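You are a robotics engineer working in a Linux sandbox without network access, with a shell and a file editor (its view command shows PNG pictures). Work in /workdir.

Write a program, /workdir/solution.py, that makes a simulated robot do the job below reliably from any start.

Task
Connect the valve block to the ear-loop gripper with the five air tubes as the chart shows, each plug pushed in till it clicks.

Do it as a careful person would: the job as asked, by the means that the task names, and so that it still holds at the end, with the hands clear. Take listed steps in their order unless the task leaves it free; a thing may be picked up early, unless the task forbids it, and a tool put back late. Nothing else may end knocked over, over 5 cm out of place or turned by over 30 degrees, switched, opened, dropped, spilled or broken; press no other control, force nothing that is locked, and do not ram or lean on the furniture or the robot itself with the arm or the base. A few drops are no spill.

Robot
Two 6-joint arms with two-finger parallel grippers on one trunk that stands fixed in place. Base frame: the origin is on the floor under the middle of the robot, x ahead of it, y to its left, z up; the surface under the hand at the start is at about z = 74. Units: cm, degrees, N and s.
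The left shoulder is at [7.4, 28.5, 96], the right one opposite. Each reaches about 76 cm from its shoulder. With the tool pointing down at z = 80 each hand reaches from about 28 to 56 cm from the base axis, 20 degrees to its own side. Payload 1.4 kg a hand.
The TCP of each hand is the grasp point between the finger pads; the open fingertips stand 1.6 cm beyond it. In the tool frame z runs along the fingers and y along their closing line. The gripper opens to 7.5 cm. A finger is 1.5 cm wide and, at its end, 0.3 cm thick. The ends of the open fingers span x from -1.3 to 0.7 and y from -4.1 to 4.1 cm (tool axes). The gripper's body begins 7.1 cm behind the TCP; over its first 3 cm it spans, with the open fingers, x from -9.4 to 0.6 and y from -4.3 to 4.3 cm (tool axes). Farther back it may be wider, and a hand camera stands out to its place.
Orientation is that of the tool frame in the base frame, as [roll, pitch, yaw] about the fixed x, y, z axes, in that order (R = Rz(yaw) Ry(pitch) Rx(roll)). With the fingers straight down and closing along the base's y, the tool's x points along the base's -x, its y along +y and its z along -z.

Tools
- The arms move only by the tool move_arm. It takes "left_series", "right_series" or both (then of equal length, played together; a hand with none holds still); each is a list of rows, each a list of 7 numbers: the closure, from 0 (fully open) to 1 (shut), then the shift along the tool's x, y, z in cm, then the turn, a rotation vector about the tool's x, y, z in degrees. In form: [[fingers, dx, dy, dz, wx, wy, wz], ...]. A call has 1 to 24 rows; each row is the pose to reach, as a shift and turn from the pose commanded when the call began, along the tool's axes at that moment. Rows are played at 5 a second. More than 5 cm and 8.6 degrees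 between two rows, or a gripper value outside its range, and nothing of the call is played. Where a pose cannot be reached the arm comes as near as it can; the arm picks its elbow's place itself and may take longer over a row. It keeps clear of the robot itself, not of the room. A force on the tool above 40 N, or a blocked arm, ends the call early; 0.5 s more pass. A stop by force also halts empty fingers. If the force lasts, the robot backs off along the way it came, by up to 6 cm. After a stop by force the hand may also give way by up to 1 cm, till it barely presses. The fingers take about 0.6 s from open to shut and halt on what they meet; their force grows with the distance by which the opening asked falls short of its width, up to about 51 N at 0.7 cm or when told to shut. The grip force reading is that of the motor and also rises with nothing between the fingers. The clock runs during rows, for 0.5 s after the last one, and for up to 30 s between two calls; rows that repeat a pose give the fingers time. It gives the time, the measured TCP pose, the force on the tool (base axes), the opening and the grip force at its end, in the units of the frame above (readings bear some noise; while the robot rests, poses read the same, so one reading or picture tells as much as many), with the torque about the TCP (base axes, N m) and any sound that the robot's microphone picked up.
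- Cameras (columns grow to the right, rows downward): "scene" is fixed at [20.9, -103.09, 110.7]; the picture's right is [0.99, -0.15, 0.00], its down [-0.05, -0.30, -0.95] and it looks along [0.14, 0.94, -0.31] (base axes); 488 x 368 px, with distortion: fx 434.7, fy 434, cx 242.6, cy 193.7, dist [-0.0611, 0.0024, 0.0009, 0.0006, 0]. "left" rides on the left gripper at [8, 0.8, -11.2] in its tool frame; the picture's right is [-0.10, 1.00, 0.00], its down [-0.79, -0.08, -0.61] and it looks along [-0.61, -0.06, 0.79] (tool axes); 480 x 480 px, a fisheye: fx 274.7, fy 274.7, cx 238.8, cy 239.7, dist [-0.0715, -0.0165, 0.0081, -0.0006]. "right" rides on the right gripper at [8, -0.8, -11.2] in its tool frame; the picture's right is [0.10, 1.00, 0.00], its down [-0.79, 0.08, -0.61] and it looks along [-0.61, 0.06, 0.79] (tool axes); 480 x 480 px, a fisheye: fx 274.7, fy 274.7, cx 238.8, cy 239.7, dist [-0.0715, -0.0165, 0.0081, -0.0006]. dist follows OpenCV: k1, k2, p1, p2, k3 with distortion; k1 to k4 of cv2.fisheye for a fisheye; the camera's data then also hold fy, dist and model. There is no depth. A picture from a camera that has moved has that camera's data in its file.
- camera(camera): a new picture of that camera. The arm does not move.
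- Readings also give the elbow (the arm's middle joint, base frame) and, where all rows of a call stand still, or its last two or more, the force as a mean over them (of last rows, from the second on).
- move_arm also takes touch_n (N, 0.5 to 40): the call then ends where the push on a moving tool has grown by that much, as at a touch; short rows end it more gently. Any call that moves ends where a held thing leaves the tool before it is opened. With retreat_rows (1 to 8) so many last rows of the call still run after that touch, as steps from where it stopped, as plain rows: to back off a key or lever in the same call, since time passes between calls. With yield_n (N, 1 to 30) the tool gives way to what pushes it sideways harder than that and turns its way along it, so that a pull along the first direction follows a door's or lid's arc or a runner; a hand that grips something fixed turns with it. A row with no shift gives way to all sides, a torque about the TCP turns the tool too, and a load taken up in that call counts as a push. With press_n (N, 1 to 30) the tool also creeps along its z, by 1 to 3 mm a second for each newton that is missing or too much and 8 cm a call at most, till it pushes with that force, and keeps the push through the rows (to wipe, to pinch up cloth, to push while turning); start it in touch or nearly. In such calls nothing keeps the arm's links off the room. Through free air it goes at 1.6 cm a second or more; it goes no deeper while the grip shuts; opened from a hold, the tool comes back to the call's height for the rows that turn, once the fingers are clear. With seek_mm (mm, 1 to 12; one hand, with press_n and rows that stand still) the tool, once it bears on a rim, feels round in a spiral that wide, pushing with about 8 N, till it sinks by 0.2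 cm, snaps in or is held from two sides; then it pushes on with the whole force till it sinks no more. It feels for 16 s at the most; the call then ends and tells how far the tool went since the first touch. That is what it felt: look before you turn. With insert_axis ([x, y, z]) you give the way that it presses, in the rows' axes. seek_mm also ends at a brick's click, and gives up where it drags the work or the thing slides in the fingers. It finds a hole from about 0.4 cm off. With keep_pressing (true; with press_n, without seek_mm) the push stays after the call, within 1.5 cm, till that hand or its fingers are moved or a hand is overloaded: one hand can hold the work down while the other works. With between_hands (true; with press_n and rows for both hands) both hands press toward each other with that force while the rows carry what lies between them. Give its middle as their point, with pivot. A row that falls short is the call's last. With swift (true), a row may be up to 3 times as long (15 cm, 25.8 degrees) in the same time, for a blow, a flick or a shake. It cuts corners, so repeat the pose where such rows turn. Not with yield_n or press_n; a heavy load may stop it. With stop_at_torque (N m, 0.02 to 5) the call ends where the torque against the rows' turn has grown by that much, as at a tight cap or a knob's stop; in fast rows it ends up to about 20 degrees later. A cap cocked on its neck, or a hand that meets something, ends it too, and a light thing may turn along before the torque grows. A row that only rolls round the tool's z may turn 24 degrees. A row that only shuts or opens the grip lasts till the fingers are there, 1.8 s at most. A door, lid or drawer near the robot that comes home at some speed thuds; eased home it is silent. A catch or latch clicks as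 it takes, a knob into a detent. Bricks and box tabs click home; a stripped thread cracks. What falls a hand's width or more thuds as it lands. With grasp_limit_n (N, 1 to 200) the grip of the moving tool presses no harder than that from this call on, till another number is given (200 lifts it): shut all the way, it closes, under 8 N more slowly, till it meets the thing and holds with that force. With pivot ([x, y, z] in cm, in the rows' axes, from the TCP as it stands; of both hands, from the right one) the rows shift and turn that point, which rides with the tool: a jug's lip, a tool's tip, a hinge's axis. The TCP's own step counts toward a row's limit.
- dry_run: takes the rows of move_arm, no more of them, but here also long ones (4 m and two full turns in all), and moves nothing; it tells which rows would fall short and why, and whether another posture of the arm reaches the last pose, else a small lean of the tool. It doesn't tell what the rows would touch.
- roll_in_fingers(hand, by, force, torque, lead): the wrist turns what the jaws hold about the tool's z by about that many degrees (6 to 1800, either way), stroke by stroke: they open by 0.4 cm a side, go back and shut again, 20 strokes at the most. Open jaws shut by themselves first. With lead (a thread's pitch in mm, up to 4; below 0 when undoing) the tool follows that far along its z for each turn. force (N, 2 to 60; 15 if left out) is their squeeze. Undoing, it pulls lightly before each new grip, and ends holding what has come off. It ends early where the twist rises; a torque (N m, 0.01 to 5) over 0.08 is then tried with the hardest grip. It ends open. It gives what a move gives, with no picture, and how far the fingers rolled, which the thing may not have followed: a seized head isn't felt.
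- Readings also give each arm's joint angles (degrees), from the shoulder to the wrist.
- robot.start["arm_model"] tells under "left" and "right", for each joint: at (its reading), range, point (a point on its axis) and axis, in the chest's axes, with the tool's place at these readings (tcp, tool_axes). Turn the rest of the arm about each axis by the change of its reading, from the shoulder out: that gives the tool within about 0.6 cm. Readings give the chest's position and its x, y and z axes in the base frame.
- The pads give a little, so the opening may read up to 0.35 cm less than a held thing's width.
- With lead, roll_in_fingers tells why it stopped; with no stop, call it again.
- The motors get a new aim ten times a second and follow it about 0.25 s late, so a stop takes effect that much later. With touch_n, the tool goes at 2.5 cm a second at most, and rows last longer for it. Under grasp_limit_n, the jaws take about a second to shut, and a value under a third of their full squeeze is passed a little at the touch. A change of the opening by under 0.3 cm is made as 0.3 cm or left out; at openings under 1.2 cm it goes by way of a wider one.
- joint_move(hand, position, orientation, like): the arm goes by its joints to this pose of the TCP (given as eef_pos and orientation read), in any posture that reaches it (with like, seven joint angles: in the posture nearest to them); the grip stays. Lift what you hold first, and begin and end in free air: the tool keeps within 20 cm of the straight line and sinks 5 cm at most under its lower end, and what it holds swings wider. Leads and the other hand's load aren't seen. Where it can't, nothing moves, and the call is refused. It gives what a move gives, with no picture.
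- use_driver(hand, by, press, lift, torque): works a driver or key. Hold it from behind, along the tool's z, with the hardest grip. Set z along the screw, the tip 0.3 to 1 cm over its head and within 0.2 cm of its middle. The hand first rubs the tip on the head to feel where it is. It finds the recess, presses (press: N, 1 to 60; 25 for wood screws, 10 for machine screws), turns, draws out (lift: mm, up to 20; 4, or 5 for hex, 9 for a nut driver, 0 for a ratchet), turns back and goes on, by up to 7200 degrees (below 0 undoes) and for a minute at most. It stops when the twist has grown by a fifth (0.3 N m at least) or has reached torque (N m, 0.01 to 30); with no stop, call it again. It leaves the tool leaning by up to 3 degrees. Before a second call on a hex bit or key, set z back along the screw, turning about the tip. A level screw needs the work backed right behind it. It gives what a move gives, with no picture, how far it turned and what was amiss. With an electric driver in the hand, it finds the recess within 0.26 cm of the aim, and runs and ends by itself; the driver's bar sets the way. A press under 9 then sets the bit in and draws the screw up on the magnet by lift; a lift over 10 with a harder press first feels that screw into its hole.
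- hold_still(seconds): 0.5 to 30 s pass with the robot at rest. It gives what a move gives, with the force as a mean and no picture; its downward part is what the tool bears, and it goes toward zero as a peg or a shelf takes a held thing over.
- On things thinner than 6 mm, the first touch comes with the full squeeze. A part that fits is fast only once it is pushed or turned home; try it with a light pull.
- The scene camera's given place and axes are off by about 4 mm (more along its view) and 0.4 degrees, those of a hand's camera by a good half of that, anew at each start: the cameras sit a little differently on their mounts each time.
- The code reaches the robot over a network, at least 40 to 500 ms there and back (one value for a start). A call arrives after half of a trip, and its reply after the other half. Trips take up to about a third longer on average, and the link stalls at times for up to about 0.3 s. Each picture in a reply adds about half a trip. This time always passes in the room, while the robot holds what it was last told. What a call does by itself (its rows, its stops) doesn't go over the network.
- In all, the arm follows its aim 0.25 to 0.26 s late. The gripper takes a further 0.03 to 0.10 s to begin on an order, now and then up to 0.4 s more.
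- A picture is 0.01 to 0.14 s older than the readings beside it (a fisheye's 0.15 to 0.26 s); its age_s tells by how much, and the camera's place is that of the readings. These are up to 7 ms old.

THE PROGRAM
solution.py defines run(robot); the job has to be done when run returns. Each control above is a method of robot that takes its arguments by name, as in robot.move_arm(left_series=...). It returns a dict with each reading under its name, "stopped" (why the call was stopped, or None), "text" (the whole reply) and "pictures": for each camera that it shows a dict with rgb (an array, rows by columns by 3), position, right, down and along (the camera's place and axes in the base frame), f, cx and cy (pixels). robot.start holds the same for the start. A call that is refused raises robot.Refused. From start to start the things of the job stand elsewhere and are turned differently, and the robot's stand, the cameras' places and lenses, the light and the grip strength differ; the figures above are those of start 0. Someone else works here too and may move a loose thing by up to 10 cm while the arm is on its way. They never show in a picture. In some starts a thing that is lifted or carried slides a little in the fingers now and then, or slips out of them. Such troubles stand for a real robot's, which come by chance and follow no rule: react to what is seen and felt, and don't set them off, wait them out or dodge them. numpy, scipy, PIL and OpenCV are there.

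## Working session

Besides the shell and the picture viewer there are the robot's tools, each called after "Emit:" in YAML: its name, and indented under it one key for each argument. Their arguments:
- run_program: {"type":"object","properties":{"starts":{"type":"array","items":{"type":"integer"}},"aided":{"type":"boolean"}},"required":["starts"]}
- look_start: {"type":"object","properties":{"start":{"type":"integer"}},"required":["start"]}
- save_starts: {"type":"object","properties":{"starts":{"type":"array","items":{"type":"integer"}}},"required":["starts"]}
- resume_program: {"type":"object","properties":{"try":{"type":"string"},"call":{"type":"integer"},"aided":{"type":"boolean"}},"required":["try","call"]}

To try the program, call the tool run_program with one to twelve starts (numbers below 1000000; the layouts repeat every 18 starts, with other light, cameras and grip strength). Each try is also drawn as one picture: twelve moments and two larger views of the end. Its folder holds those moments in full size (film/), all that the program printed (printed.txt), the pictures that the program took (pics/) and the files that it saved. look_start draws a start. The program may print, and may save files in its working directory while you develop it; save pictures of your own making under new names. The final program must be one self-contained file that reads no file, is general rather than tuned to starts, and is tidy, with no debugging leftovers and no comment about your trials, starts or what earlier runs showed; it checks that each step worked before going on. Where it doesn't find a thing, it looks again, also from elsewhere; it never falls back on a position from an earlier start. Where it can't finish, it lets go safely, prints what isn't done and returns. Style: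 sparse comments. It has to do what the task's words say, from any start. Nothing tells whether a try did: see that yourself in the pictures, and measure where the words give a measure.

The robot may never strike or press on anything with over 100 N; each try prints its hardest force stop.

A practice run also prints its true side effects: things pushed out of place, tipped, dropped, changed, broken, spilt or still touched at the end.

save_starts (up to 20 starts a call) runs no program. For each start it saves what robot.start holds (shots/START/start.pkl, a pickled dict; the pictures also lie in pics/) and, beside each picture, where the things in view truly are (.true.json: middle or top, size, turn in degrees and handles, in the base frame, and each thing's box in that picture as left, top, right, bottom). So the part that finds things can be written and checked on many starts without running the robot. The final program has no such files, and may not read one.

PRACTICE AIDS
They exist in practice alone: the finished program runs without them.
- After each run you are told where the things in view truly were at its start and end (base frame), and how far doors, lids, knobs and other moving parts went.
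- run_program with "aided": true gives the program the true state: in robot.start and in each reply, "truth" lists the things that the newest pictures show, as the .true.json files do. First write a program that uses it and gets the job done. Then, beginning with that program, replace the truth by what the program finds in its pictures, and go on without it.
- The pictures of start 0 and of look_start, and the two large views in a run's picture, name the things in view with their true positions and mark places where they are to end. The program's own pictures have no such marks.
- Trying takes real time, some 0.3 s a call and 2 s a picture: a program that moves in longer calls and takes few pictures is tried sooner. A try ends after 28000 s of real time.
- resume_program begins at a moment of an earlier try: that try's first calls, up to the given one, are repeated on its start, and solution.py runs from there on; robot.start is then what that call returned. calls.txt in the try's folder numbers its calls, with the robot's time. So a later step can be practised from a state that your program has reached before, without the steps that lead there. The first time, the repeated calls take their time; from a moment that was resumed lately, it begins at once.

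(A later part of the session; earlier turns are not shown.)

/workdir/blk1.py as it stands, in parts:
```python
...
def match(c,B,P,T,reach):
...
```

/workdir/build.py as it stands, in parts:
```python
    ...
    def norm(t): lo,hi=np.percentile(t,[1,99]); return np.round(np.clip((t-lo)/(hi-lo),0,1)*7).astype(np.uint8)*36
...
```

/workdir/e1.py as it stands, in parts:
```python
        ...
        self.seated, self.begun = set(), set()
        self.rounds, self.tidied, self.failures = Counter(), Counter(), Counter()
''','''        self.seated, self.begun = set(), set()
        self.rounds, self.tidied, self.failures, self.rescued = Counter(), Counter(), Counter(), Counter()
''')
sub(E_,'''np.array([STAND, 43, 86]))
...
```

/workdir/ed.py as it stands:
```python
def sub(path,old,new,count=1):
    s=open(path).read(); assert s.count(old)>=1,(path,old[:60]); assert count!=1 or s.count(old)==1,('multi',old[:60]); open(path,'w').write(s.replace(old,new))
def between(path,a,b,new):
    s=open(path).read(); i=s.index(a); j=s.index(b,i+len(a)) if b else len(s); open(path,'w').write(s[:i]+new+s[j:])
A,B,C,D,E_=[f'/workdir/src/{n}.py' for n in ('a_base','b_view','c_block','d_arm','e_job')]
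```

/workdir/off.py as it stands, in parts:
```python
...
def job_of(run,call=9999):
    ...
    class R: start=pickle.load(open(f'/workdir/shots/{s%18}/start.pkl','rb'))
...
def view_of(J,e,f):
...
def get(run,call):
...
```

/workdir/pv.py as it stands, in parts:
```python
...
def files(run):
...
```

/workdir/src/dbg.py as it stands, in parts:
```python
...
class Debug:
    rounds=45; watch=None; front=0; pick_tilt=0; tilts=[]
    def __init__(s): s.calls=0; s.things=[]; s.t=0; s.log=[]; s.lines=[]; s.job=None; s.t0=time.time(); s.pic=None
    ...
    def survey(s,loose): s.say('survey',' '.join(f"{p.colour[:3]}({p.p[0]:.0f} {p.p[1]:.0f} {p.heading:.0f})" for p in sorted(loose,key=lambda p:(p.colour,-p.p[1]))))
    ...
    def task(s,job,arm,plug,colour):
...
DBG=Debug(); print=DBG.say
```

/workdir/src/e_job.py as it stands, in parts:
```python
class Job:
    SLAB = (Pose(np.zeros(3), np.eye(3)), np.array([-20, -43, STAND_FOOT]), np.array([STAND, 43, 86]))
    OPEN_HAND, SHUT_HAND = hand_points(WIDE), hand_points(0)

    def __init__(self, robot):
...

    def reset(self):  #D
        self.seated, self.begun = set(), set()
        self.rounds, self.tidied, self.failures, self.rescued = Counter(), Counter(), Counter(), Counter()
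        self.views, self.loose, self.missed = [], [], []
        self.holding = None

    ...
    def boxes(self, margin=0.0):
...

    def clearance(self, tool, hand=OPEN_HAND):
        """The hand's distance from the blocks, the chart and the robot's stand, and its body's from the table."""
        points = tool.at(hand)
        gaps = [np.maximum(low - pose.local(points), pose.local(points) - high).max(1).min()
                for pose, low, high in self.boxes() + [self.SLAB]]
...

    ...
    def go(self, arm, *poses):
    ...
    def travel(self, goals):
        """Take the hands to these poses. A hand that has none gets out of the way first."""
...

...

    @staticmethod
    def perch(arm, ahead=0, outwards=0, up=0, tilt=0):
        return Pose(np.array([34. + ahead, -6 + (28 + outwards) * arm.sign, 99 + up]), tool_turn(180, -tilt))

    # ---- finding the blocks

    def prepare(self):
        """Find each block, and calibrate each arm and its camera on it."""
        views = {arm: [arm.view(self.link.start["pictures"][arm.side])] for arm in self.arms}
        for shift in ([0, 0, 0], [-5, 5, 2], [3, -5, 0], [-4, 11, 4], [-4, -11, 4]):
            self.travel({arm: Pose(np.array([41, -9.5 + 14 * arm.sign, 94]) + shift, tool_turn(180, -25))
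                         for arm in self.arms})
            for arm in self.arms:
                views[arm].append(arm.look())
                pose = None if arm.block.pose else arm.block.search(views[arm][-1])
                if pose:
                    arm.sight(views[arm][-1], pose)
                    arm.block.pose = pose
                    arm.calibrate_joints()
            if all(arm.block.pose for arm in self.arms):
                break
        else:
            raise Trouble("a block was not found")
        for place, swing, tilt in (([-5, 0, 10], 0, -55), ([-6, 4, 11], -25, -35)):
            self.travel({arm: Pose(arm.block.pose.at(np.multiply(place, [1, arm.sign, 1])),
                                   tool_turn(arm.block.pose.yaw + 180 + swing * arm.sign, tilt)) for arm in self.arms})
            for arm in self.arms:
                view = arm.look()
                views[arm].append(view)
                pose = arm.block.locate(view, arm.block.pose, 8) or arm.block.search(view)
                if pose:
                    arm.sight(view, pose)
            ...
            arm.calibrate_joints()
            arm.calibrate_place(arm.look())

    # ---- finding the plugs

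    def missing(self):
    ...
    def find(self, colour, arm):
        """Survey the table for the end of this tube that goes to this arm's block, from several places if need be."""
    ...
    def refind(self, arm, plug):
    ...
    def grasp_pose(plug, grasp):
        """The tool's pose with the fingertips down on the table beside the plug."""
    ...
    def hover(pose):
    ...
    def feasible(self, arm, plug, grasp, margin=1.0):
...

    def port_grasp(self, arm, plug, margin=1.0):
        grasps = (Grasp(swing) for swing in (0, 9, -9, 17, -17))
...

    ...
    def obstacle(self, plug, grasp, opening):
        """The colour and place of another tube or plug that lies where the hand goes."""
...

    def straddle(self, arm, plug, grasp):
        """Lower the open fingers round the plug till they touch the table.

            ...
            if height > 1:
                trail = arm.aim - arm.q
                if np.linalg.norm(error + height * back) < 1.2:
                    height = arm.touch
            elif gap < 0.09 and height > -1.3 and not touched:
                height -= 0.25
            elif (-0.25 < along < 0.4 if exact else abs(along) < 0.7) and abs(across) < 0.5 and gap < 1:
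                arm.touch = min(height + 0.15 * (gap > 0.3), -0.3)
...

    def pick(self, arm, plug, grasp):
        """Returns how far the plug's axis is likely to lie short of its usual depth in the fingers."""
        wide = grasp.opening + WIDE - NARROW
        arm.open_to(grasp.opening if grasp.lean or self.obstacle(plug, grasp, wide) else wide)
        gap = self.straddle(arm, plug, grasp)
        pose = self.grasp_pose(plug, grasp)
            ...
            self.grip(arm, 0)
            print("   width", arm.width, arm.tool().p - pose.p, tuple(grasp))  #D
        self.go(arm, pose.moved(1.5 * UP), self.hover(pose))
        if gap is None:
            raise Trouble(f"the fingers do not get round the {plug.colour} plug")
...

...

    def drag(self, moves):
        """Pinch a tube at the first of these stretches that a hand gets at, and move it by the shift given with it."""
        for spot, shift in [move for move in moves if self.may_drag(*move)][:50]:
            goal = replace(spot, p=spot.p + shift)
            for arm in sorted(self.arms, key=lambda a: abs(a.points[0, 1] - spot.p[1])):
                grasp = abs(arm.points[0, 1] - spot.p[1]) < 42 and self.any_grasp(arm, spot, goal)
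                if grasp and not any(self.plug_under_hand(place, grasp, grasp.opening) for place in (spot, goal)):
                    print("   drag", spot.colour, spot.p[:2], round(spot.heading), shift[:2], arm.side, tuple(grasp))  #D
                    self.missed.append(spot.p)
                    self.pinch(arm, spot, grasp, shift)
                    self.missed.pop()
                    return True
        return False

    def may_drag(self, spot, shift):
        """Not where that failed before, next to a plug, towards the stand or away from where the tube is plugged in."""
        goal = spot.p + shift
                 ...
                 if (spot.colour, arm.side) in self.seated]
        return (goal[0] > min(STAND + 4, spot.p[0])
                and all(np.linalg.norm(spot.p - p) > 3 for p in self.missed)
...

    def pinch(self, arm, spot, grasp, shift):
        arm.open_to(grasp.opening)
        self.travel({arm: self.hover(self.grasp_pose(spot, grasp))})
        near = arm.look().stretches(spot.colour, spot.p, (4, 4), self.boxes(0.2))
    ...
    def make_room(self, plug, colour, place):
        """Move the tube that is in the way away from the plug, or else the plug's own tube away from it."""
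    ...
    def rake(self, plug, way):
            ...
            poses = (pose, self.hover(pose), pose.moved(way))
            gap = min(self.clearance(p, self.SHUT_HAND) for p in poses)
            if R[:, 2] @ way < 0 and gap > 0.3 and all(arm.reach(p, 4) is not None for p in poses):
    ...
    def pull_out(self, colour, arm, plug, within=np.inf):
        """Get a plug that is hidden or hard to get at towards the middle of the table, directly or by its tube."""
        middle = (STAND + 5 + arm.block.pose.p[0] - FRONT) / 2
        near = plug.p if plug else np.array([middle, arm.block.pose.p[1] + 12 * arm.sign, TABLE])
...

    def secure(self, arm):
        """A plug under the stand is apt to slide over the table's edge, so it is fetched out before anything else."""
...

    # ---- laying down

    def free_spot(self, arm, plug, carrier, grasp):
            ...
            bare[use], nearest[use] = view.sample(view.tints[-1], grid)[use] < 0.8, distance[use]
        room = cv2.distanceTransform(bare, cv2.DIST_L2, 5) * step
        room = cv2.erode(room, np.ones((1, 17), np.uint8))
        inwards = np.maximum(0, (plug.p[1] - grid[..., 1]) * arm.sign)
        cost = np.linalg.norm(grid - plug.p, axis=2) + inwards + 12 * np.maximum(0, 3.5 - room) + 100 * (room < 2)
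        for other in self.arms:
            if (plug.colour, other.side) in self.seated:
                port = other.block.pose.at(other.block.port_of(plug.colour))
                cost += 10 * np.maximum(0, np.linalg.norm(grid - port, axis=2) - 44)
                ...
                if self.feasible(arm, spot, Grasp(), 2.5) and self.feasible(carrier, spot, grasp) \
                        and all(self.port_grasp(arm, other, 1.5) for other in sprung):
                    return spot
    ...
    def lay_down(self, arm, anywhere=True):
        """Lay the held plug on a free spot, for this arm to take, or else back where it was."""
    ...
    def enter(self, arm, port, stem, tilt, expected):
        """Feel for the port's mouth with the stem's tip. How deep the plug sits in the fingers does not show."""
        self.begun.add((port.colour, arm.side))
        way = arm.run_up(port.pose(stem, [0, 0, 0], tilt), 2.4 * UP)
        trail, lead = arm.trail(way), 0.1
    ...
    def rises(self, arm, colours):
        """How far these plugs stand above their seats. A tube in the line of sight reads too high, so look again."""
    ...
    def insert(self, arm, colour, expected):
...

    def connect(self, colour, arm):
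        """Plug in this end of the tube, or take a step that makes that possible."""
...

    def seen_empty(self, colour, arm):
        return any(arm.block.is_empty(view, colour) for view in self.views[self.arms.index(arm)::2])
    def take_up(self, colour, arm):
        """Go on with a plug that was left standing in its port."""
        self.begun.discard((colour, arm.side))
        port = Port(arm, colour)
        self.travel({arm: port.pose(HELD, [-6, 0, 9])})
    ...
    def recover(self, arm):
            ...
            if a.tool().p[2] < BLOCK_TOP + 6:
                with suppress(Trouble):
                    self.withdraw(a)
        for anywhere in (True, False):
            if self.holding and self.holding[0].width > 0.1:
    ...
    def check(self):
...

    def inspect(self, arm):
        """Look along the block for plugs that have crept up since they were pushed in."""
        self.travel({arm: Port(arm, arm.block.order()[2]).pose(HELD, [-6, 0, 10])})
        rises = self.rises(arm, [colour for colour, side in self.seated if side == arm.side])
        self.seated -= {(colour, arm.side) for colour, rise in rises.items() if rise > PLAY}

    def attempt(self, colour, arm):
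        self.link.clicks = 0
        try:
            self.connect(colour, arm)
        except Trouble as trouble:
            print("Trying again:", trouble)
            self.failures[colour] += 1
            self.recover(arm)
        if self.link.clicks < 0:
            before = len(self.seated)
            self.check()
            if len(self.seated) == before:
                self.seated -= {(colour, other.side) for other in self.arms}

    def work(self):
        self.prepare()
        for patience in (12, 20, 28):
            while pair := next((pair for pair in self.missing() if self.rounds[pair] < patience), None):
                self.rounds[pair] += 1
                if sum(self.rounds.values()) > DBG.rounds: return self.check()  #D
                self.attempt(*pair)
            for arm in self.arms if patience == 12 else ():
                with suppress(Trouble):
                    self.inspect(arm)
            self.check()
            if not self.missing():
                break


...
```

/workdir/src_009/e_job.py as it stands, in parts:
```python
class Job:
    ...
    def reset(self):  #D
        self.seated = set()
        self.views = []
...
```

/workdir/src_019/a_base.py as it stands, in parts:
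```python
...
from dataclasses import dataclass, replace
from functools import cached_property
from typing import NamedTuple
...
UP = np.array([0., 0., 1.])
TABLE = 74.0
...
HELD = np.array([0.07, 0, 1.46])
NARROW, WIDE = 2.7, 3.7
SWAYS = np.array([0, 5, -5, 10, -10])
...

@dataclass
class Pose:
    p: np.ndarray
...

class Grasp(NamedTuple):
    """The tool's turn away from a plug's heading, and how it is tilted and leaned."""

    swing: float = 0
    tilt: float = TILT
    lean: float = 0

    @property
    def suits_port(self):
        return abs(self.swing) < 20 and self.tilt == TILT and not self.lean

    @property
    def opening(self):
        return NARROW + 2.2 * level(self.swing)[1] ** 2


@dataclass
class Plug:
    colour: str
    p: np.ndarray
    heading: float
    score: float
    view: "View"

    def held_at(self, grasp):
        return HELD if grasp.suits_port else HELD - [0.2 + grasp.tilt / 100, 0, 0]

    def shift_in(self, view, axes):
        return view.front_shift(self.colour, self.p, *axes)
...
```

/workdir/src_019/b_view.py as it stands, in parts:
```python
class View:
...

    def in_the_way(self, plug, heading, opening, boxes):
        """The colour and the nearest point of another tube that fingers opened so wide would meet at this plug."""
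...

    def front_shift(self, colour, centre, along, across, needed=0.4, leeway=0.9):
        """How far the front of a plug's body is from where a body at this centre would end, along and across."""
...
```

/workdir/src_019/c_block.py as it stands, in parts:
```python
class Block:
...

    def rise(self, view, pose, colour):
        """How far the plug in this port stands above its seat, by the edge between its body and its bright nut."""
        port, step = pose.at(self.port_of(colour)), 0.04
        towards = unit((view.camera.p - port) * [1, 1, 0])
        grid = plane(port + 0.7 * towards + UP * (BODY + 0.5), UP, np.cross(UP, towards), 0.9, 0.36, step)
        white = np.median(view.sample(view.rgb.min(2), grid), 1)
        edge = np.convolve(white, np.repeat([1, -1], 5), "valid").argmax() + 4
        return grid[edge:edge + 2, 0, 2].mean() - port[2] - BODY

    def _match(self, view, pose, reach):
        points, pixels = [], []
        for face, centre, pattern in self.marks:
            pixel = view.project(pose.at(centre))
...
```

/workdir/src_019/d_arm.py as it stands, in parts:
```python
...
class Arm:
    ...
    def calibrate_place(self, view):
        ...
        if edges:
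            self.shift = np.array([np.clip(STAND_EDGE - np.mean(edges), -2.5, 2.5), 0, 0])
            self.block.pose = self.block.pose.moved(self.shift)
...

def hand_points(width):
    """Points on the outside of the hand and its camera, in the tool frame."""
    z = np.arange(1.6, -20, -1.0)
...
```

View /workdir/v/a.png

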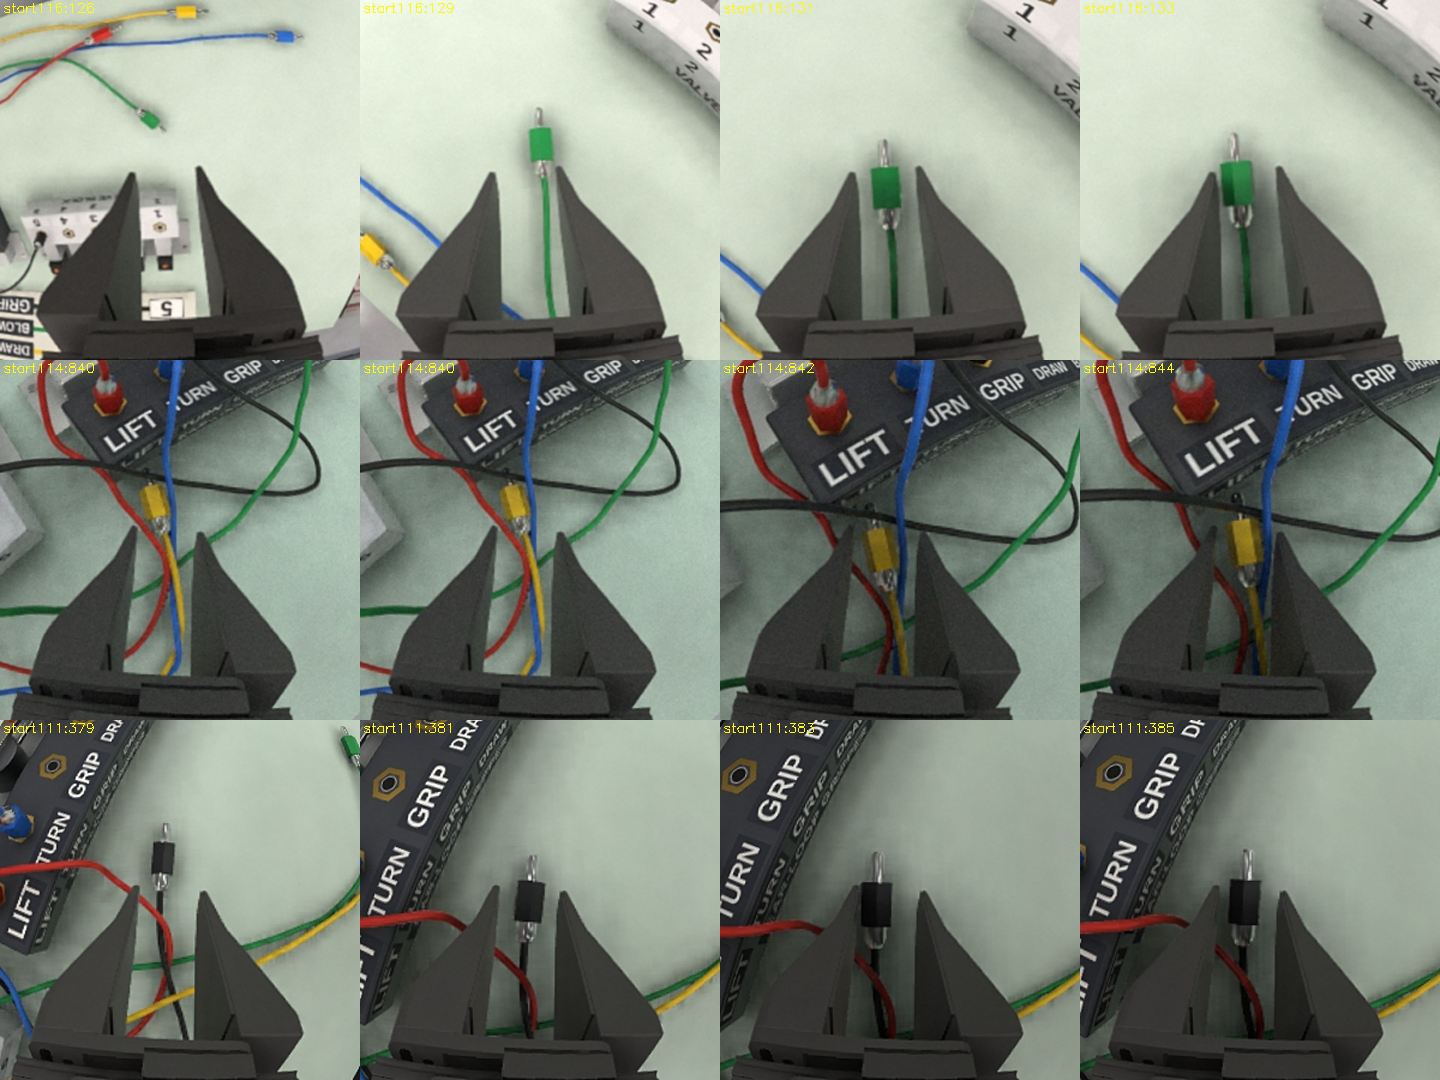

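```bash
cd /workdir && cp -r src src_022 && cat > p1.py <<'E'
from ed import *
# ---- base
sub(A,'NARROW, WIDE = 2.7, 3.7','TIGHT, NARROW, WIDE, BROAD = 2.2, 2.7, 3.7, 5.2')
sub(A,'from functools import cached_property','from functools import cache, cached_property')
between(A,'class Grasp(NamedTuple):','@dataclass\nclass Plug:','''class Grasp(NamedTuple):
    """The tool's turn away from a plug's heading, how it is tilted and leaned, and how wide the fingers open."""

    swing: float = 0
    tilt: float = TILT
    lean: float = 0
    opening: float = NARROW

    @property
    def suits_port(self):
        return abs(self.swing) < 20 and self.tilt == TILT and not self.lean


def port_grasps():
    """Grasps with which a plug can go straight to its port, each with its price."""
    return [(abs(swing) / 40 + price, Grasp(swing, TILT, 0, opening))
            for swing in (0, 9, -9, 17, -17) for opening, price in ((WIDE, 0), (BROAD, 0.1), (NARROW, 0.15))]


def other_grasps(widest, leans, openings):
    """Grasps that only serve to move something, each with its price."""
    options = itertools.product(range(-widest, widest + 1, 15), (0, 180), (0, 18, -18, TILT), leans, openings)
    return sorted(((abs(swing) + flip / 9 + abs(tilt - 10) / 3 + 1.5 * abs(lean) + 12 * (NARROW - opening)) / 60,
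                   Grasp(swing + flip, tilt, lean, opening + 2.2 * level(swing)[1] ** 2))
                  for swing, flip, tilt, lean, opening in options)


''')
sub(A,'''    view: "View"

    def held_at(self, grasp):
        return HELD if''','''    view: "View"
    earlier: tuple = ()

    def held_at(self, grasp):
        return HELD if''')
# ---- view
between(B,'    def in_the_way(','    def front_shift(','''    def tubes_round(self, plug, boxes):
        """Where each colour shows round this plug, as offsets from its middle. Its own shadow passes for black."""
        grid = plane(-0.35 * UP, [1, 0, 0], [0, 1, 0], 6, 6, 0.1)
        s, t = np.abs(grid[..., 0]), np.abs(grid[..., 1])
        grid = grid @ turn(UP * plug.heading).T
        shown, beside = self.sample(self.table_part(boxes), plug.p + grid) > 0.9, (t > 1.0) | ((s > 1.2) & (t > 0.7))
        tints = (self.sample(tint, plug.p + grid) for tint in self.tints)
        return {colour: grid[shown & (beside & (tint > 0.85) if colour == "black" else tint > 0.6)]
                for colour, tint in zip(COLOURS, tints)}

    def brink(self):
        """How far from the robot the table begins to show."""
        grid = plane(np.array([22., self.camera.p[1], TABLE]), [1, 0, 0], [0, 1, 0], 10, 16, 0.2)
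        grey = cv2.medianBlur(np.median(self.sample(self.grey, grid), 1), 5)[:, 0]
        steps = np.nonzero(grey[4:] > 1.25 * grey[:-4])[0]
        return grid[steps[-1] + 1, 0, 0] if len(steps) else 0

''')
# ---- block
between(C,'    def rise(','    def _match(','''    def rise(self, view, pose, colour):
        """How far the plug in this port stands above its seat, by the edge between its body and its bright nut."""
        port, step = pose.at(self.port_of(colour)), 0.04
        towards = unit((view.camera.p - port) * [1, 1, 0])
        grid = plane(port + 0.7 * towards + UP * (BODY + 0.5), UP, np.cross(UP, towards), 0.9, 0.36, step)
        white = np.median(view.sample(view.rgb.min(2), grid), 1)
        edge = np.convolve(white, np.repeat([1, -1], 5), "valid").argmax() + 4
        body = view.sample(view.tints[COLOURS.index(colour)], grid[:edge - 1]).mean(1)
        DBG.body = np.sort(body)[:3].mean()  #D
        return grid[edge:edge + 2, 0, 2].mean() - port[2] - BODY if np.sort(body)[:3].mean() > 0.4 else np.nan

''')
# ---- arm
sub(D,'np.clip(STAND_EDGE - np.mean(edges), -2.5, 2.5)','np.clip(STAND_EDGE - min(edges), -2.5, 2.5)')
sub(D,'def hand_points(width):','@cache\ndef hand_points(width):')
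# ---- job
sub(E_,'''    OPEN_HAND, SHUT_HAND = hand_points(WIDE), hand_points(0)
''','')
sub(E_,'''        self.rounds, self.tidied, self.failures, self.rescued = Counter(), Counter(), Counter(), Counter()
''','''        self.rounds, self.tidied, self.failures = Counter(), Counter(), Counter()
        self.staged, self.detours, self.retaken = Counter(), Counter(), Counter()
        self.edge = STAND
''')
sub(E_,'''    def clearance(self, tool, hand=OPEN_HAND):
        """The hand's distance from the blocks, the chart and the robot's stand, and its body's from the table."""
        points = tool.at(hand)
''','''    def clearance(self, tool, width=WIDE):
        """The hand's distance from the blocks, the chart and the robot's stand, and its body's from the table."""
        hand = hand_points(width)
        points = tool.at(hand)
''')
sub(E_,'self.clearance(p, self.SHUT_HAND)','self.clearance(p, 0)')
sub(E_,'''            arm.calibrate_place(arm.look())
''','''            arm.calibrate_place(arm.look())
            self.edge = max(self.edge, arm.look().brink() + 1)
            print("edge", self.edge)  #D
''')
sub(E_,'return all(self.clearance(p) > 0.6 * margin for p in poses) and \\','return all(self.clearance(p, max(grasp.opening, WIDE)) > 0.6 * margin for p in poses) and \\')
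between(E_,'    def port_grasp(','    def straddle(','''    def plugs_under_hand(self, place, grasp):
        """A price for other plugs under the fingers. These push aside what they graze, and stall on the rest."""
        price = 0
        for other in self.loose:
            s, t, _ = (other.p - place.p) @ turn(UP * (place.heading + grasp.swing))
            overlap = grasp.opening / 2 + 1.25 + 0.2 * abs(s) - abs(t)
            if overlap > 0 and -3 - max(grasp.tilt, 0) / 10 < s < 1.5 and other is not place:
                price += 2 if overlap > 0.75 and s > -4.5 else 0.4
        return price

    def tubes_in_the_way(self, plug):
        """Points of the plug's own tube, and of the others by colour. Closer looks overrule the survey."""
        seen = [other.view.tubes_round(other, self.boxes(0.2)) for other in (*plug.earlier, plug)]
        foreign = [(colour, points) for tubes in seen[len(seen) > 1:] for colour, points in tubes.items()]
        for other in self.loose:
            foreign = [(colour, points[(np.linalg.norm(plug.p + points - other.p, axis=1) > 1.5) | (colour != other.colour)])
                       for colour, points in foreign]
        return seen[0][plug.colour], [(colour, points) for colour, points in foreign if colour != plug.colour]

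    def choose(self, arm, plug, detour):
        """The cheapest way to take this plug; the detour is the price of laying it down on its way to the port."""
        own, foreign = self.tubes_in_the_way(plug)
        options = [(price, arm, grasp) for price, grasp in port_grasps()]
        options += [(price + detour + 1.5 * (carrier is not arm), carrier, grasp) for carrier in self.arms
                    for price, grasp in other_grasps(45, (0, 12, -12), (NARROW, TIGHT)) if not grasp.suits_port]

        def within(points, grasp, back, front, inner, outer):
            s, t, _ = (points @ turn(UP * (plug.heading + grasp.swing))).T
            return points[(back < s) & (s < front) & (inner <= np.abs(t)) & (np.abs(t) < outer)]

        @cache
        def rate(grasp):
            half, back = grasp.opening / 2, -1.8 - max(grasp.tilt, 0) / 30
            colour, hits = max(((colour, within(points, grasp, back, 1.8, 0, half + 0.5)) for colour, points in foreign),
                               key=lambda tube: len(tube[1]))
            tube = (colour, plug.p + min(hits, key=np.linalg.norm)) if len(hits) > 25 else None
            # A finger that comes down on the plug's own tube tips the plug up.
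            tipped = grasp.suits_port and len(within(own, grasp, -5, -2.6, half - 0.05, half + 2.5)) > 8
            return self.plugs_under_hand(plug, grasp) + 1.2 * tipped + bool(tube) * (2 + len(hits) / 400), tube

        for price, carrier, grasp in sorted(options, key=lambda option: option[0] + rate(option[2]._replace(lean=0))[0]):
            if self.feasible(carrier, plug, grasp):
                print("   choose", carrier.side, tuple(round(float(v), 1) for v in grasp), round(price, 2), rate(grasp._replace(lean=0)), [round(rate(g)[0], 1) for _, g in port_grasps()[:9]])  #D
                return carrier, grasp, rate(grasp._replace(lean=0))[1]
        return None

    def approach(self, arm, plug, detour):
        """Hover over the plug, following it where it was moved, till a closer look bears the choice of grasp out."""
        for _ in range(6):
            choice = self.choose(arm, plug, detour)
            if choice is None:
                return None
            carrier, pose = choice[0], self.hover(self.grasp_pose(plug, choice[1]))
            tool = carrier.tool()
            if plug.earlier and np.linalg.norm(tool.p - pose.p) < 4 and np.linalg.norm(turn_of(tool.R.T @ pose.R)) < 22:
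                return choice
            carrier.open_to(NARROW)
            self.travel({carrier: pose})
            seen = self.refind(carrier, plug)
            if seen is None:
                raise Trouble(f"the {plug.colour} plug is not where it was")
            shift = seen.p - plug.p
            settled = np.linalg.norm(shift) < 2.5 and level(seen.heading) @ level(plug.heading) > 0.97
            plug.earlier = (*plug.earlier, replace(plug)) if settled else ()
            for other in self.loose:
                other.p = other.p + shift * settled
            plug.p, plug.heading, plug.score, plug.view = seen.p, seen.heading, seen.score, seen.view
        raise Trouble(f"the {plug.colour} plug does not stay put")

''')
sub(E_,"and abs(across) < 0.5 and gap < 1:","and abs(across) < 0.5 \\\n                    and gap < (0.72 if exact else 1):")
sub(E_,'''        wide = grasp.opening + WIDE - NARROW
        arm.open_to(grasp.opening if grasp.lean or self.obstacle(plug, grasp, wide) else wide)
''','''        arm.open_to(grasp.opening)
''')
sub(E_,'tuple(grasp))  #D\n        self.go(arm, pose.moved(1.5 * UP), self.hover(pose))\n        if gap is None:','tuple(grasp)[:3], round(grasp.opening, 1))  #D\n        self.go(arm, pose.moved(1.5 * UP), self.hover(pose))\n        if gap is None:')
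between(E_,'    def drag(self, moves):','    def may_drag(','''    def drag(self, moves):
        """Pinch a tube at the first of these stretches that a hand gets at, and move it by the shift given with it."""
        for spot, shift in [move for move in moves if self.may_drag(*move)][:50]:
            places = (spot, replace(spot, p=spot.p + shift))
            arms = sorted((arm for arm in self.arms if abs(arm.points[0, 1] - spot.p[1]) < 42),
                          key=lambda arm: abs(arm.points[0, 1] - spot.p[1]))
            for arm, (_, grasp) in itertools.product(arms, other_grasps(60, [0], [NARROW])):
                if all(not self.plugs_under_hand(place, grasp) and self.feasible(arm, place, grasp) for place in places):
                    print("   drag", spot.colour, spot.p[:2], round(spot.heading), shift[:2], arm.side, tuple(grasp)[:3])  #D
                    self.missed.append(spot.p)
                    self.pinch(arm, spot, grasp, shift)
                    self.missed.pop()
                    return True
        return False

''')
sub(E_,'towards the stand or away from where the tube is plugged in."""','towards the edge or away from where the tube is plugged in."""')
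sub(E_,'goal[0] > min(STAND + 4, spot.p[0])','goal[0] > min(self.edge + 4, spot.p[0])')
sub(E_,'middle = (STAND + 5 + arm.block.pose.p[0] - FRONT) / 2','middle = (self.edge + 5 + arm.block.pose.p[0] - FRONT) / 2')
between(E_,'    def secure(','    # ---- laying down','''    @staticmethod
    def overhung(colour, arm, points):
        """Whether these points lie where the tubes that go into the block before this one come to hang."""
        x, y, _ = (arm.block.pose.local(points) - arm.block.port_of(colour)).T
        return (colour != arm.block.order()[0]) & (x.T > -FRONT - 13) & (y.T * arm.sign < -PITCH / 2)

    def exposed(self, colour, arm):
        """A plug to move before this one is plugged in, and its arm: it might slide off the table or get covered."""
        for plug in self.loose:
            owners = [a for c, a in self.missing() if c == plug.colour]
            owner = max(owners, key=lambda a: level(plug.heading)[1] * a.sign, default=None)
            if owner and self.staged[plug.colour, owner] < 2:
                order = owner.block.order()
                waits = owner is arm and order.index(plug.colour) > order.index(colour)
                if plug.p[0] < self.edge + 0.8 or waits and self.overhung(plug.colour, owner, plug.p):
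                    return plug, owner
        return None

    def stage(self, plug, arm):
        self.staged[plug.colour, arm] += 1
        print("== stage", plug.colour, arm.side, plug.p[:2], plug.heading)  #D
        choice = self.approach(arm, plug, 0)
        if choice:
            self.pick(choice[0], plug, choice[1])
            self.lay_down(arm)
        elif self.pull_out(plug.colour, arm, plug, 16):
            self.staged[plug.colour, arm] -= 0.5

''')
sub(E_,'''        room = cv2.distanceTransform(bare, cv2.DIST_L2, 5) * step
''','''        room = cv2.distanceTransform(bare * (grid[..., 0] > self.edge), cv2.DIST_L2, 5) * step
''')
sub(E_,'''        for other in self.arms:
            if (plug.colour, other.side) in self.seated:
''','''        cost += 20 * self.overhung(plug.colour, arm, grid)
        for other in self.loose:
            cost += 8 * (other is not plug) * np.all(np.abs(grid - other.p) < [4.5, 8, 2], axis=2)
        for other in self.arms:
            if (plug.colour, other.side) in self.seated:
''')
sub(E_,'''                        and all(self.port_grasp(arm, other, 1.5) for other in sprung):''','''                        and all(any(self.feasible(arm, other, Grasp(swing), 1.5) for swing in (0, 9, -9, 17, -17))
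                                for other in sprung):''')
sub(E_,'''            trail = arm.aim - arm.q
            if np.abs(port.measure(edge) - grip).max() < 0.3:
                break
''','''            trail, miss = arm.aim - arm.q, np.abs(port.measure(edge) - grip).max()
            if miss < 0.3:
                break
            if miss > 1.3:
                raise Trouble(f"the fingers do not get round the {port.colour} plug in its port")
''')
between(E_,'    def connect(','    def seen_empty(','''    def connect(self, colour, arm, plug):
        """Plug in this end of the tube, or take a step that makes that possible."""
        pair = colour, arm
        if (plug is None or plug.score < 0.6) and self.retaken[pair] > 0 and not self.seen_empty(*pair):
            return self.take_up(*pair)
        detour = 1 + 0.7 * self.detours[pair] - 2 * self.failures[colour]
        choice = plug and self.failures[colour] < 2 and self.approach(arm, plug, detour)
        if not choice:
            self.failures[colour] = 0
            if not self.pull_out(colour, arm, plug):
                self.missed.clear()
                self.rounds[pair] += 2
                raise Trouble(f"no hand gets at the {colour} plug for the {arm.block.kind} block")
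            return None
        carrier, grasp, tube = choice
        if tube and self.tidied[colour] < 2 and self.make_room(plug, *tube):
            return None
        self.tidied[colour] = 0
        expected = self.pick(carrier, plug, grasp)
        self.failures[colour] = 0
        self.detours[pair] = 0 if grasp.suits_port else self.detours[pair] + 1
        return self.insert(arm, colour, expected) if grasp.suits_port else self.lay_down(arm)

''')
sub(E_,'self.seated, self.begun = set(), set()','self.seated = set()')
sub(E_,'        self.begun.add((port.colour, arm.side))\n','        self.retaken[port.colour, arm] = 2\n')
sub(E_,'        self.begun.discard((colour, arm.side))\n','        self.retaken[colour, arm] -= 1\n')
between(E_,'    def inspect(','    def work(','''    def inspect(self, arm):
        """Look along the block for plugs that have crept up since they were pushed in."""
        self.travel({arm: Port(arm, arm.block.order()[2]).pose(HELD, [-6, 0, 10])})
        for colour, rise in self.rises(arm, [colour for colour, side in self.seated if side == arm.side]).items():
            if rise > PLAY:
                self.seated.discard((colour, arm.side))
                self.link.clicks = 1
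                self.take_up(colour, arm)

    def attempt(self, colour, arm):
        self.link.clicks = 0
        self.rounds[colour, arm] += 1
        try:
            plug = self.find(colour, arm)
            DBG.task(self, arm, plug, colour)  #D
            exposed = self.exposed(colour, arm)
            if exposed:
                self.rounds[colour, arm] -= 1
                colour, arm = exposed[0].colour, exposed[1]
                self.stage(*exposed)
            else:
                self.connect(colour, arm, plug)
        except Trouble as trouble:
            print("Trying again:", trouble)
            self.failures[colour] += 1
            self.recover(arm)
        if self.link.clicks < 0:
            before = len(self.seated)
            self.check()
            if len(self.seated) == before:
                self.seated -= {(colour, other.side) for other in self.arms}

''')
sub(E_,'''                self.rounds[pair] += 1
                if sum(self.rounds.values()) > DBG.rounds: return self.check()  #D
''','''                if sum(self.rounds.values()) > DBG.rounds: return self.check()  #D
''')
sub(E_,'''                with suppress(Trouble):
                    self.inspect(arm)
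''','''                try:
                    self.inspect(arm)
                except Trouble:
                    self.recover(arm)
''')
E
python3 p1.py && sed -i 's/rounds=45/rounds=60/' src/dbg.py && python3 build.py && cat > t28.py <<'E'
from off import *
import re
for run in sorted(os.path.basename(d) for d in glob.glob('/workdir/runs/022*')):
    J,arm,view,truth=get(run,14); F=files(run)
    cs=[e[1] for e,f in F if e[1]<=16]
    out=[]
    for c in (cs[-5],cs[-3]):
        e,f=[p for p in F if p[0][1]==c][0]; arm,v=view_of(J,e,f); out.append((c,arm.side,round(float(v.brink()),1),round(float(arm.block.pose.p[0]-30.5),1)))
    print(run,out)
E
python3 t28.py
```

```text
88528 6434
022_start108 [(11, 'left', 17.8, 17.8), (13, 'right', 13.0, 17.7)]
022_start109 [(11, 'left', 15.4, 14.3), (13, 'right', 15.6, 14.5)]
022_start110 [(11, 'left', 23.0, 23.2), (13, 'right', 24.0, 23.8)]
022_start111 [(11, 'left', 23.2, 23.0), (13, 'right', 23.4, 23.8)]
022_start112 [(11, 'left', 19.0, 19.4), (13, 'right', 17.0, 17.8)]
022_start113 [(11, 'left', 18.4, 18.7), (13, 'right', 17.4, 17.7)]
022_start114 [(11, 'left', 22.4, 22.6), (13, 'right', 23.4, 23.8)]
022_start115 [(11, 'left', 17.4, 17.8), (13, 'right', 12.8, 17.5)]
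022_start116 [(11, 'left', 30.4, 23.1), (13, 'right', 23.6, 23.4)]
022_start118 [(11, 'left', 17.6, 17.8), (13, 'right', 19.6, 19.2)]
022_start120 [(11, 'left', 28.2, 14.3), (13, 'right', 15.0, 14.3)]
022_start121 [(11, 'left', 18.2, 18.0), (13, 'right', 18.0, 17.8)]
```

```bash
cd /workdir && cat > t28.py <<'E'
from off import *
ims=[]
for s,c in ((108,13),(115,13),(116,11),(120,11),(112,13),(109,13)):
    J,arm,v,truth=get(f'022_start{s}',c)
    grid=plane(np.array([22., v.camera.p[1], TABLE]), [1, 0, 0], [0, 1, 0], 10, 16, 0.2)
    rgb=v.sample(v.rgb,grid); print(s,np.median(rgb,1)[::5].mean(1).round().astype(int))
    ims.append(cv2.resize(np.uint8(rgb)[::-1,::-1,::-1],None,fx=2,fy=2))
cv2.imwrite('v/a.png',np.vstack([np.hstack(ims[:3]),np.hstack(ims[3:])]))
E
python3 t28.py
```

```text
108 [ 45 122 119 117 116 110 139 145 150 155 158 159 160 154 144 145 157 167 172 172 173]
115 [ 50 129 129 127 124 128 155 159 170 173 158 173 175 177 178 179 179 177 171 130 171]
116 [ 53  56 134 130 129 128 129 127 128 127 128 213 218 219 210 214 219 214 170 219 231]
120 [ 53  57  61 146 157 160 154 156 164 173 175 151 170 188 188 173 140 188 191 189 173]
112 [ 49 122 119 118 114 121 151 156 164 170 169 148 168 175 180 180 158 149 156 140 161]
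109 [ 47  49  51  55 140 146 146 149 151 153 158 164 142 155 167 168 154 142 149 164 152]
```

View /workdir/v/a.png

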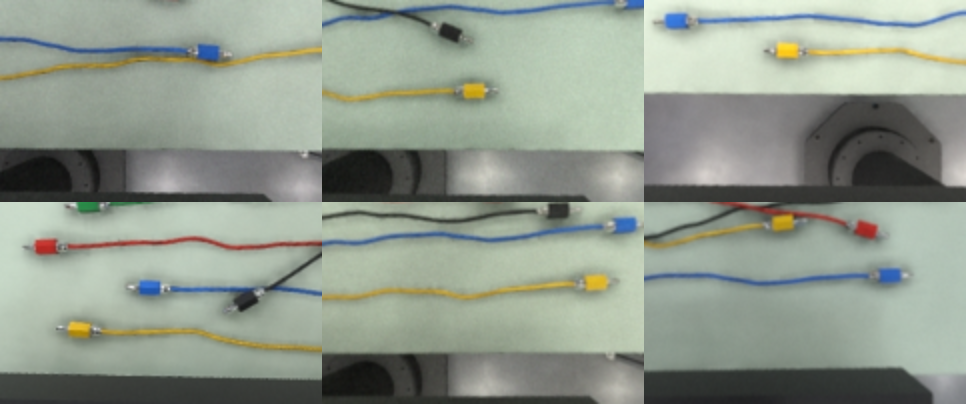

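```bash
cd /workdir && cat > p2.py <<'E'
from ed import *
between(B,'        grey = cv2.medianBlur(np.median(self.sample(self.grey, grid), 1), 5)','    def front_shift(','''        colour = np.log(cv2.medianBlur(np.uint8(self.sample(self.rgb, grid)), 15) + 5.0)
        change = colour[4:] - colour[:-4]
        change = np.median(change.mean(2) + 2 * np.ptp(change, axis=2), 1)
        DBG.change = change  #D
        steps = np.nonzero(change > 0.22)[0]
        return grid[steps[-1], 0, 0] if len(steps) else 0

''')
E
python3 p2.py && python3 build.py && cat > t28.py <<'E'
from off import *
import re
for run in sorted(os.path.basename(d) for d in glob.glob('/workdir/runs/022*')+glob.glob('/workdir/runs/019*')):
    J,arm,view,truth=get(run,14); F=files(run)
    cs=[e[1] for e,f in F if e[1]<=16]
    out=[]
    for c in (cs[-5],cs[-3]):
        e,f=[p for p in F if p[0][1]==c][0]; arm,v=view_of(J,e,f); b=v.brink(); k=int((b-12)/0.2)
        out.append((round(float(b),1),round(float(arm.block.pose.p[0]-30.5),1),round(float(DBG.change[max(k-6,0):k+1].max()),2),round(float(DBG.change[k+4:].max()),2)))
    print(run,out)
E
python3 t28.py
```

```text
88665 6434
019_start11 [(14.4, 14.3, 0.95, 0.11), (15.2, 14.5, 0.88, 0.08)]
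019_start12 [(14.8, 14.3, 0.87, 0.09), (15.0, 14.4, 0.93, 0.08)]
019_start16 [(15.4, 14.5, 0.89, 0.05), (15.4, 14.5, 0.97, 0.13)]
019_start9 [(14.8, 14.0, 0.92, 0.05), (14.6, 14.5, 0.91, 0.09)]
022_start108 [(17.6, 17.8, 0.69, 0.05), (17.0, 17.7, 0.5, 0.16)]
022_start109 [(15.2, 14.3, 0.9, 0.17), (15.4, 14.5, 0.93, 0.07)]
022_start110 [(22.8, 23.2, 0.71, 0.07), (24.0, 23.8, 0.69, 0.08)]
022_start111 [(23.0, 23.0, 0.67, 0.06), (23.4, 23.8, 0.66, 0.02)]
022_start112 [(19.0, 19.4, 0.62, 0.05), (17.0, 17.8, 0.51, 0.11)]
022_start113 [(18.4, 18.7, 0.52, 0.08), (17.2, 17.7, 0.54, 0.11)]
022_start114 [(22.2, 22.6, 0.67, 0.03), (23.2, 23.8, 0.59, 0.02)]
022_start115 [(17.2, 17.8, 0.63, 0.1), (17.0, 17.5, 0.44, 0.14)]
022_start116 [(22.6, 23.1, 0.65, 0.08), (23.4, 23.4, 0.62, 0.03)]
022_start118 [(17.4, 17.8, 0.59, 0.04), (19.4, 19.2, 0.58, 0.12)]
022_start120 [(14.6, 14.3, 0.9, 0.08), (14.8, 14.3, 0.94, 0.08)]
022_start121 [(18.0, 18.0, 0.46, 0.07), (17.8, 17.8, 0.5, 0.05)]
```

```bash
cd /workdir && cat > p3.py <<'E'
from ed import *
sub(B,'change > 0.22','change > 0.3')
sub(E_,'''            arm.calibrate_place(arm.look())
            self.edge = max(self.edge, arm.look().brink() + 1)
''','''            view = arm.look()
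            arm.calibrate_place(view)
            self.edge = max(self.edge, view.brink() + arm.shift[0] + 1.3)
''')
E
python3 p3.py && python3 build.py && cat > t29.py <<'E'
from off import *
import re,sys,time
for run in sorted(os.path.basename(d) for d in glob.glob('/workdir/runs/022*')):
    L=open(f'/workdir/runs/{run}/log.txt').read().splitlines(); F=files(run); done=set(); out=[]
    for l in L:
        m=re.match(r'\[(\d+)\] == (\w+) (\w+) at \[ *(-?[\d.]+) +(-?[\d.]+) *\] ([\d.]+)',l)
        if not m or (m[2],m[3]) in done: continue
        done.add((m[2],m[3])); c=int(m[1]); J=job_of(run,c); arm=J.arms[m[3]=='right']; seen=[]
        J.edge=max(STAND,J.arms[0].block.pose.p[0]-29.5)
        for e,f in [p for p in F if p[0][1]<=c][-2:]:
            a,v=view_of(J,e,f); J.views.append(v); seen+=v.plugs([37,v.tool.p[1]],(23,34),J.boxes(0.5))
        J.loose=[p for p in distinct(seen,lambda plug: np.linalg.norm(plug.p - plug.view.camera.p) / 100 - plug.score) if p.score>0.6]
        P=[p for p in J.loose if p.colour==m[2] and np.hypot(p.p[0]-float(m[4]),p.p[1]-float(m[5]))<2]
        if not P: continue
        ex=J.exposed(m[2],arm); t=time.time(); ch=J.choose(arm,P[0],1); t=time.time()-t
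        s=f"{m[2][:3]}{m[3][0].upper()}:"
        if ex: s+=f"[stage {ex[0].colour[:3]} {ex[0].p[0]:.0f},{ex[0].p[1]:.0f}]"
        if ch is None: s+='none'
        else:
            g=ch[1]; s+=('' if ch[0] is arm else 'other ')+(f"P{g.swing}" if g.suits_port else f"A{g.swing},{g.tilt:.0f},{g.lean}")+('' if g.opening==3.7 else f"/{g.opening:.1f}")+(f" x{ch[2][0][:3]}" if ch[2] else '')
        out.append(s+(f"({t:.1f}s)" if t>1 else ''))
    print(run[9:],' | '.join(out))
E
python3 t29.py
```

```text
88699 6434
108 blaL:[stage blu 17,-1]A0,18,0/2.7 xgre | greL:[stage blu 17,-1]P-9 | yelL:[stage blu 17,-1]A0,18,0/2.7 | redL:[stage blu 17,-1]P0 | bluL:[stage blu 17,-1]P0 | redR:[stage blu 41,-18]P0 | bluR:[stage bla 43,-19]A-45,-18,0/3.3 | blaR:P0 | yelR:P0 | greR:P9
109 blaL:P-9 | greL:P-9 | yelL:P0 | redL:A180,18,0/2.7 | bluL:P-17 | redR:A180,18,0/2.7 | bluR:A0,0,0/2.7 | blaR:P-9 | yelR:P-9 | greR:P0
110 blaL:P0 | greL:P0 | yelL:P0 | redL:P0 | bluL:P0 | redR:P0 | bluR:P0 xyel | blaR:P0 | yelR:P0 | greR:P0
111 blaL:P0 | greL:P0 | yelL:P0 | redL:P0 | bluL:P0 | redR:A0,0,0/2.7 | bluR:P9 xyel | blaR:none | yelR:[stage yel 25,-33]P0 | greR:P0
112 blaL:P-9 | greL:A0,0,0/2.7 | yelL:A0,0,0/2.7 | redL:P0 | bluL:P-9 | redR:[stage gre 42,-29]P0 | bluR:[stage gre 42,-29]P0 | blaR:[stage gre 42,-29]P0 | yelR:[stage gre 43,-29]P0 | greR:none
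113 blaL:P-9 | greL:A0,-18,0/2.7 | yelL:P0 | redL:P0 | bluL:P0 | redR:P0 | bluR:P0 | blaR:A135,0,-12/3.8 | yelR:P0 | greR:P0
114 blaL:P0 | greL:P0 | yelL:P0 | redL:P0/2.7 | bluL:P0 | redR:A-30,18,0/3.2 | bluR:[stage bla 49,-5]P0 | blaR:[stage yel 45,-11]P0 | yelR:A0,-18,0/2.7 | greR:P-9
115 blaL:P0 | greL:A0,-18,0/2.7 | yelL:P0 | redL:P-17 | bluL:P-9 | redR:P9 | bluR:[stage gre 41,-22]P0 | blaR:[stage gre 40,-22]P0 | yelR:[stage gre 40,-22]P0 | greR:A30,18,0/2.8
116 blaL:P0 | greL:P-9 | yelL:P0 | redL:P0 xblu | bluL:P0 | redR:A0,-18,0/2.7 | bluR:P0 | blaR:P0
118 blaL:P-9 | greL:P0 | yelL:P0 | redL:P0 | bluL:P0 | redR:[stage gre 40,-26]P-17/2.7 | bluR:[stage gre 39,-26]P0 xyel | blaR:[stage gre 39,-27]P0 | yelR:[stage gre 39,-27]P0 | greR:P0
120 blaL:[stage yel 17,-27]P0 xblu | greL:P-9 | yelL:A45,35,0/3.8 | redL:P0 | bluL:A195,18,0/2.8 | redR:P0 | bluR:P0 | blaR:P17 | yelR:none | greR:P0
121 blaL:P0 | greL:P0 | yelL:P0/2.7 | redL:P0 | bluL:P9 | redR:P0/2.7 | bluR:P0 | blaR:P0 | yelR:P0 | greR:P17
```

```bash
cd /workdir && cat > t30.py <<'E'
from off import *
import re,sys,time
R=[]
for run in sorted(os.path.basename(d) for d in glob.glob('/workdir/runs/022*')):
    L=open(f'/workdir/runs/{run}/log.txt').read().splitlines(); F={e[1]:(e,f) for e,f in files(run)}
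    for l in L:
        m=re.match(r'\[(\d+)\] +rises (\{.*\})',l)
        if not m: continue
        c=int(m[1]); J=job_of(run,c); arm,v=view_of(J,*F[c]); pose=arm.block.locate(v,arm.block.pose)
        if not pose: continue
        for colour in eval(m[2]):
            r=arm.block.rise(v,pose,colour); port=pose.at(arm.block.port_of(colour))
            T=[t['centre'][2] for t in F[c][0][8] if t['name']==colour+' plug' and np.hypot(*(np.array(t['centre'])-port)[:2])<3]
            R.append((run[9:],c,colour,round(float(r),2),round(float(DBG.body),2),round(T[0]-78.7,1) if T else None))
for r in R:
    if not (r[3]<0.12 and r[4]>0.6 and r[5]==0): print(*r)
print(len(R))
E
python3 t30.py
```

```text
108 279 green 0.12 0.81 0.0
109 446 blue nan 0.0 0.0
109 448 blue nan 0.0 0.0
109 450 blue nan 0.0 0.0
109 470 blue nan 0.0 0.0
110 145 red 0.12 0.86 0.0
110 193 red 0.0 0.52 0.1
110 303 yellow 0.08 0.99 0.1
110 333 blue nan 0.0 0.0
110 333 red 0.04 0.94 0.1
110 333 yellow 0.04 1.0 0.1
110 335 blue nan 0.03 0.0
110 335 red 0.04 0.97 0.1
110 335 yellow 0.12 0.97 0.1
111 457 black nan 0.0 0.0
111 459 black -0.08 0.57 0.0
112 221 yellow 0.2 0.98 0.0
112 223 yellow 0.24 0.85 0.0
112 225 yellow 0.24 0.83 0.0
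112 255 yellow 0.16 0.96 0.0
112 257 yellow 0.16 0.87 0.0
112 259 yellow 0.16 0.92 0.0
112 283 yellow 0.12 0.94 0.0
112 368 red 0.44 0.91 0.3
112 370 red 0.44 0.9 0.3
112 372 red 0.4 0.94 0.3
112 540 yellow 0.08 0.99 0.1
112 584 black nan 0.01 0.0
112 584 yellow 0.08 0.99 0.1
112 586 black nan 0.09 0.0
112 586 yellow 0.12 0.93 0.1
113 399 blue nan 0.0 0.0
113 401 red nan 0.25 0.0
114 157 blue 0.12 0.92 0.0
114 585 red nan 0.0 0.0
114 585 green nan 0.0 0.0
114 590 black 0.0 0.5 0.0
114 590 red nan 0.01 0.0
114 590 blue -0.04 0.54 0.0
115 191 red 0.24 0.97 0.2
115 193 red 0.24 0.96 0.2
115 195 red 0.28 0.97 0.2
115 250 red 0.36 0.93 0.4
115 252 red 0.32 0.96 0.4
115 254 red 0.32 0.97 0.4
115 884 black nan 0.0 0.0
115 886 yellow -0.08 0.54 0.0
115 889 blue nan 0.0 0.0
116 203 green nan 0.0 None
116 205 green nan 0.0 None
116 207 green nan 0.0 None
120 182 yellow 0.12 0.94 0.0
120 500 green 0.16 0.89 0.0
120 502 green 0.2 0.86 0.0
120 504 green 0.2 0.87 0.0
120 539 blue -0.04 0.55 0.0
121 356 green 0.24 0.94 0.2
121 358 green 0.24 0.96 0.2
121 360 green 0.24 0.97 0.2
121 385 green 0.12 0.84 0.0
294
```

```bash
cd /workdir && grep -h "survey" runs/022_start108/log.txt | head -3; cat > t31.py <<'E'
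from off import *
ims=[]
for run,c,p,col in (('022_start108',17,(17,-1),'blue'),('022_start114',241,(49,-5),'black')):
    F=files(run); 
    if c>100: c=[int(l[1:l.index(']')]) for l in open(f'runs/{run}/log.txt') if '== blue right' in l][0]
    J=job_of(run,c)
    for e,f in [q for q in F if q[0][1]<=c][-2:]:
        a,v=view_of(J,e,f)
        for pl in v.plugs([37,v.tool.p[1]],(23,34),J.boxes(0.5),[col]):
            if np.hypot(*(pl.p[:2]-p))<3:
                print(run,e[1],pl.p,pl.score,pl.heading); u=v.project(pl.p).astype(int); im=cv2.copyMakeBorder(np.uint8(v.rgb)[...,::-1],60,60,60,60,0)[u[1]:u[1]+120,u[0]:u[0]+120]; ims.append(cv2.resize(im,None,fx=3,fy=3,interpolation=cv2.INTER_CUBIC))
cv2.imwrite('v/a.png',np.hstack(ims))
E
python3 t31.py
```

```text
[17] survey bla(38 4 84) bla(38 -54 272) blu(29 19 86) blu(17 -1 258) blu(27 -39 266) gre(40 10 78) gre(39 -48 272) red(39 22 80) red(33 -36 264) yel(23 5 94) yel(28 -53 274)
[28] survey bla(38 4 84) bla(38 -55 270) blu(29 19 86) blu(17 -1 258) blu(27 -40 266) gre(40 10 78) gre(39 -48 270) red(39 22 82) red(33 -36 264) yel(23 5 102) yel(28 -53 274)
[44] survey bla(38 4 88) bla(38 -54 270) blu(30 18 116) blu(17 -1 258) blu(27 -38 256) gre(40 10 80) gre(39 -48 272) red(39 22 82) red(33 -36 264) yel(23 5 102) yel(28 -53 274)
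022_start108 17 [17.22 -1.04 74.7 ] 0.85114276 258.0
022_start114 235 [48.82 -5.19 74.7 ] 0.9468112 88.0
```

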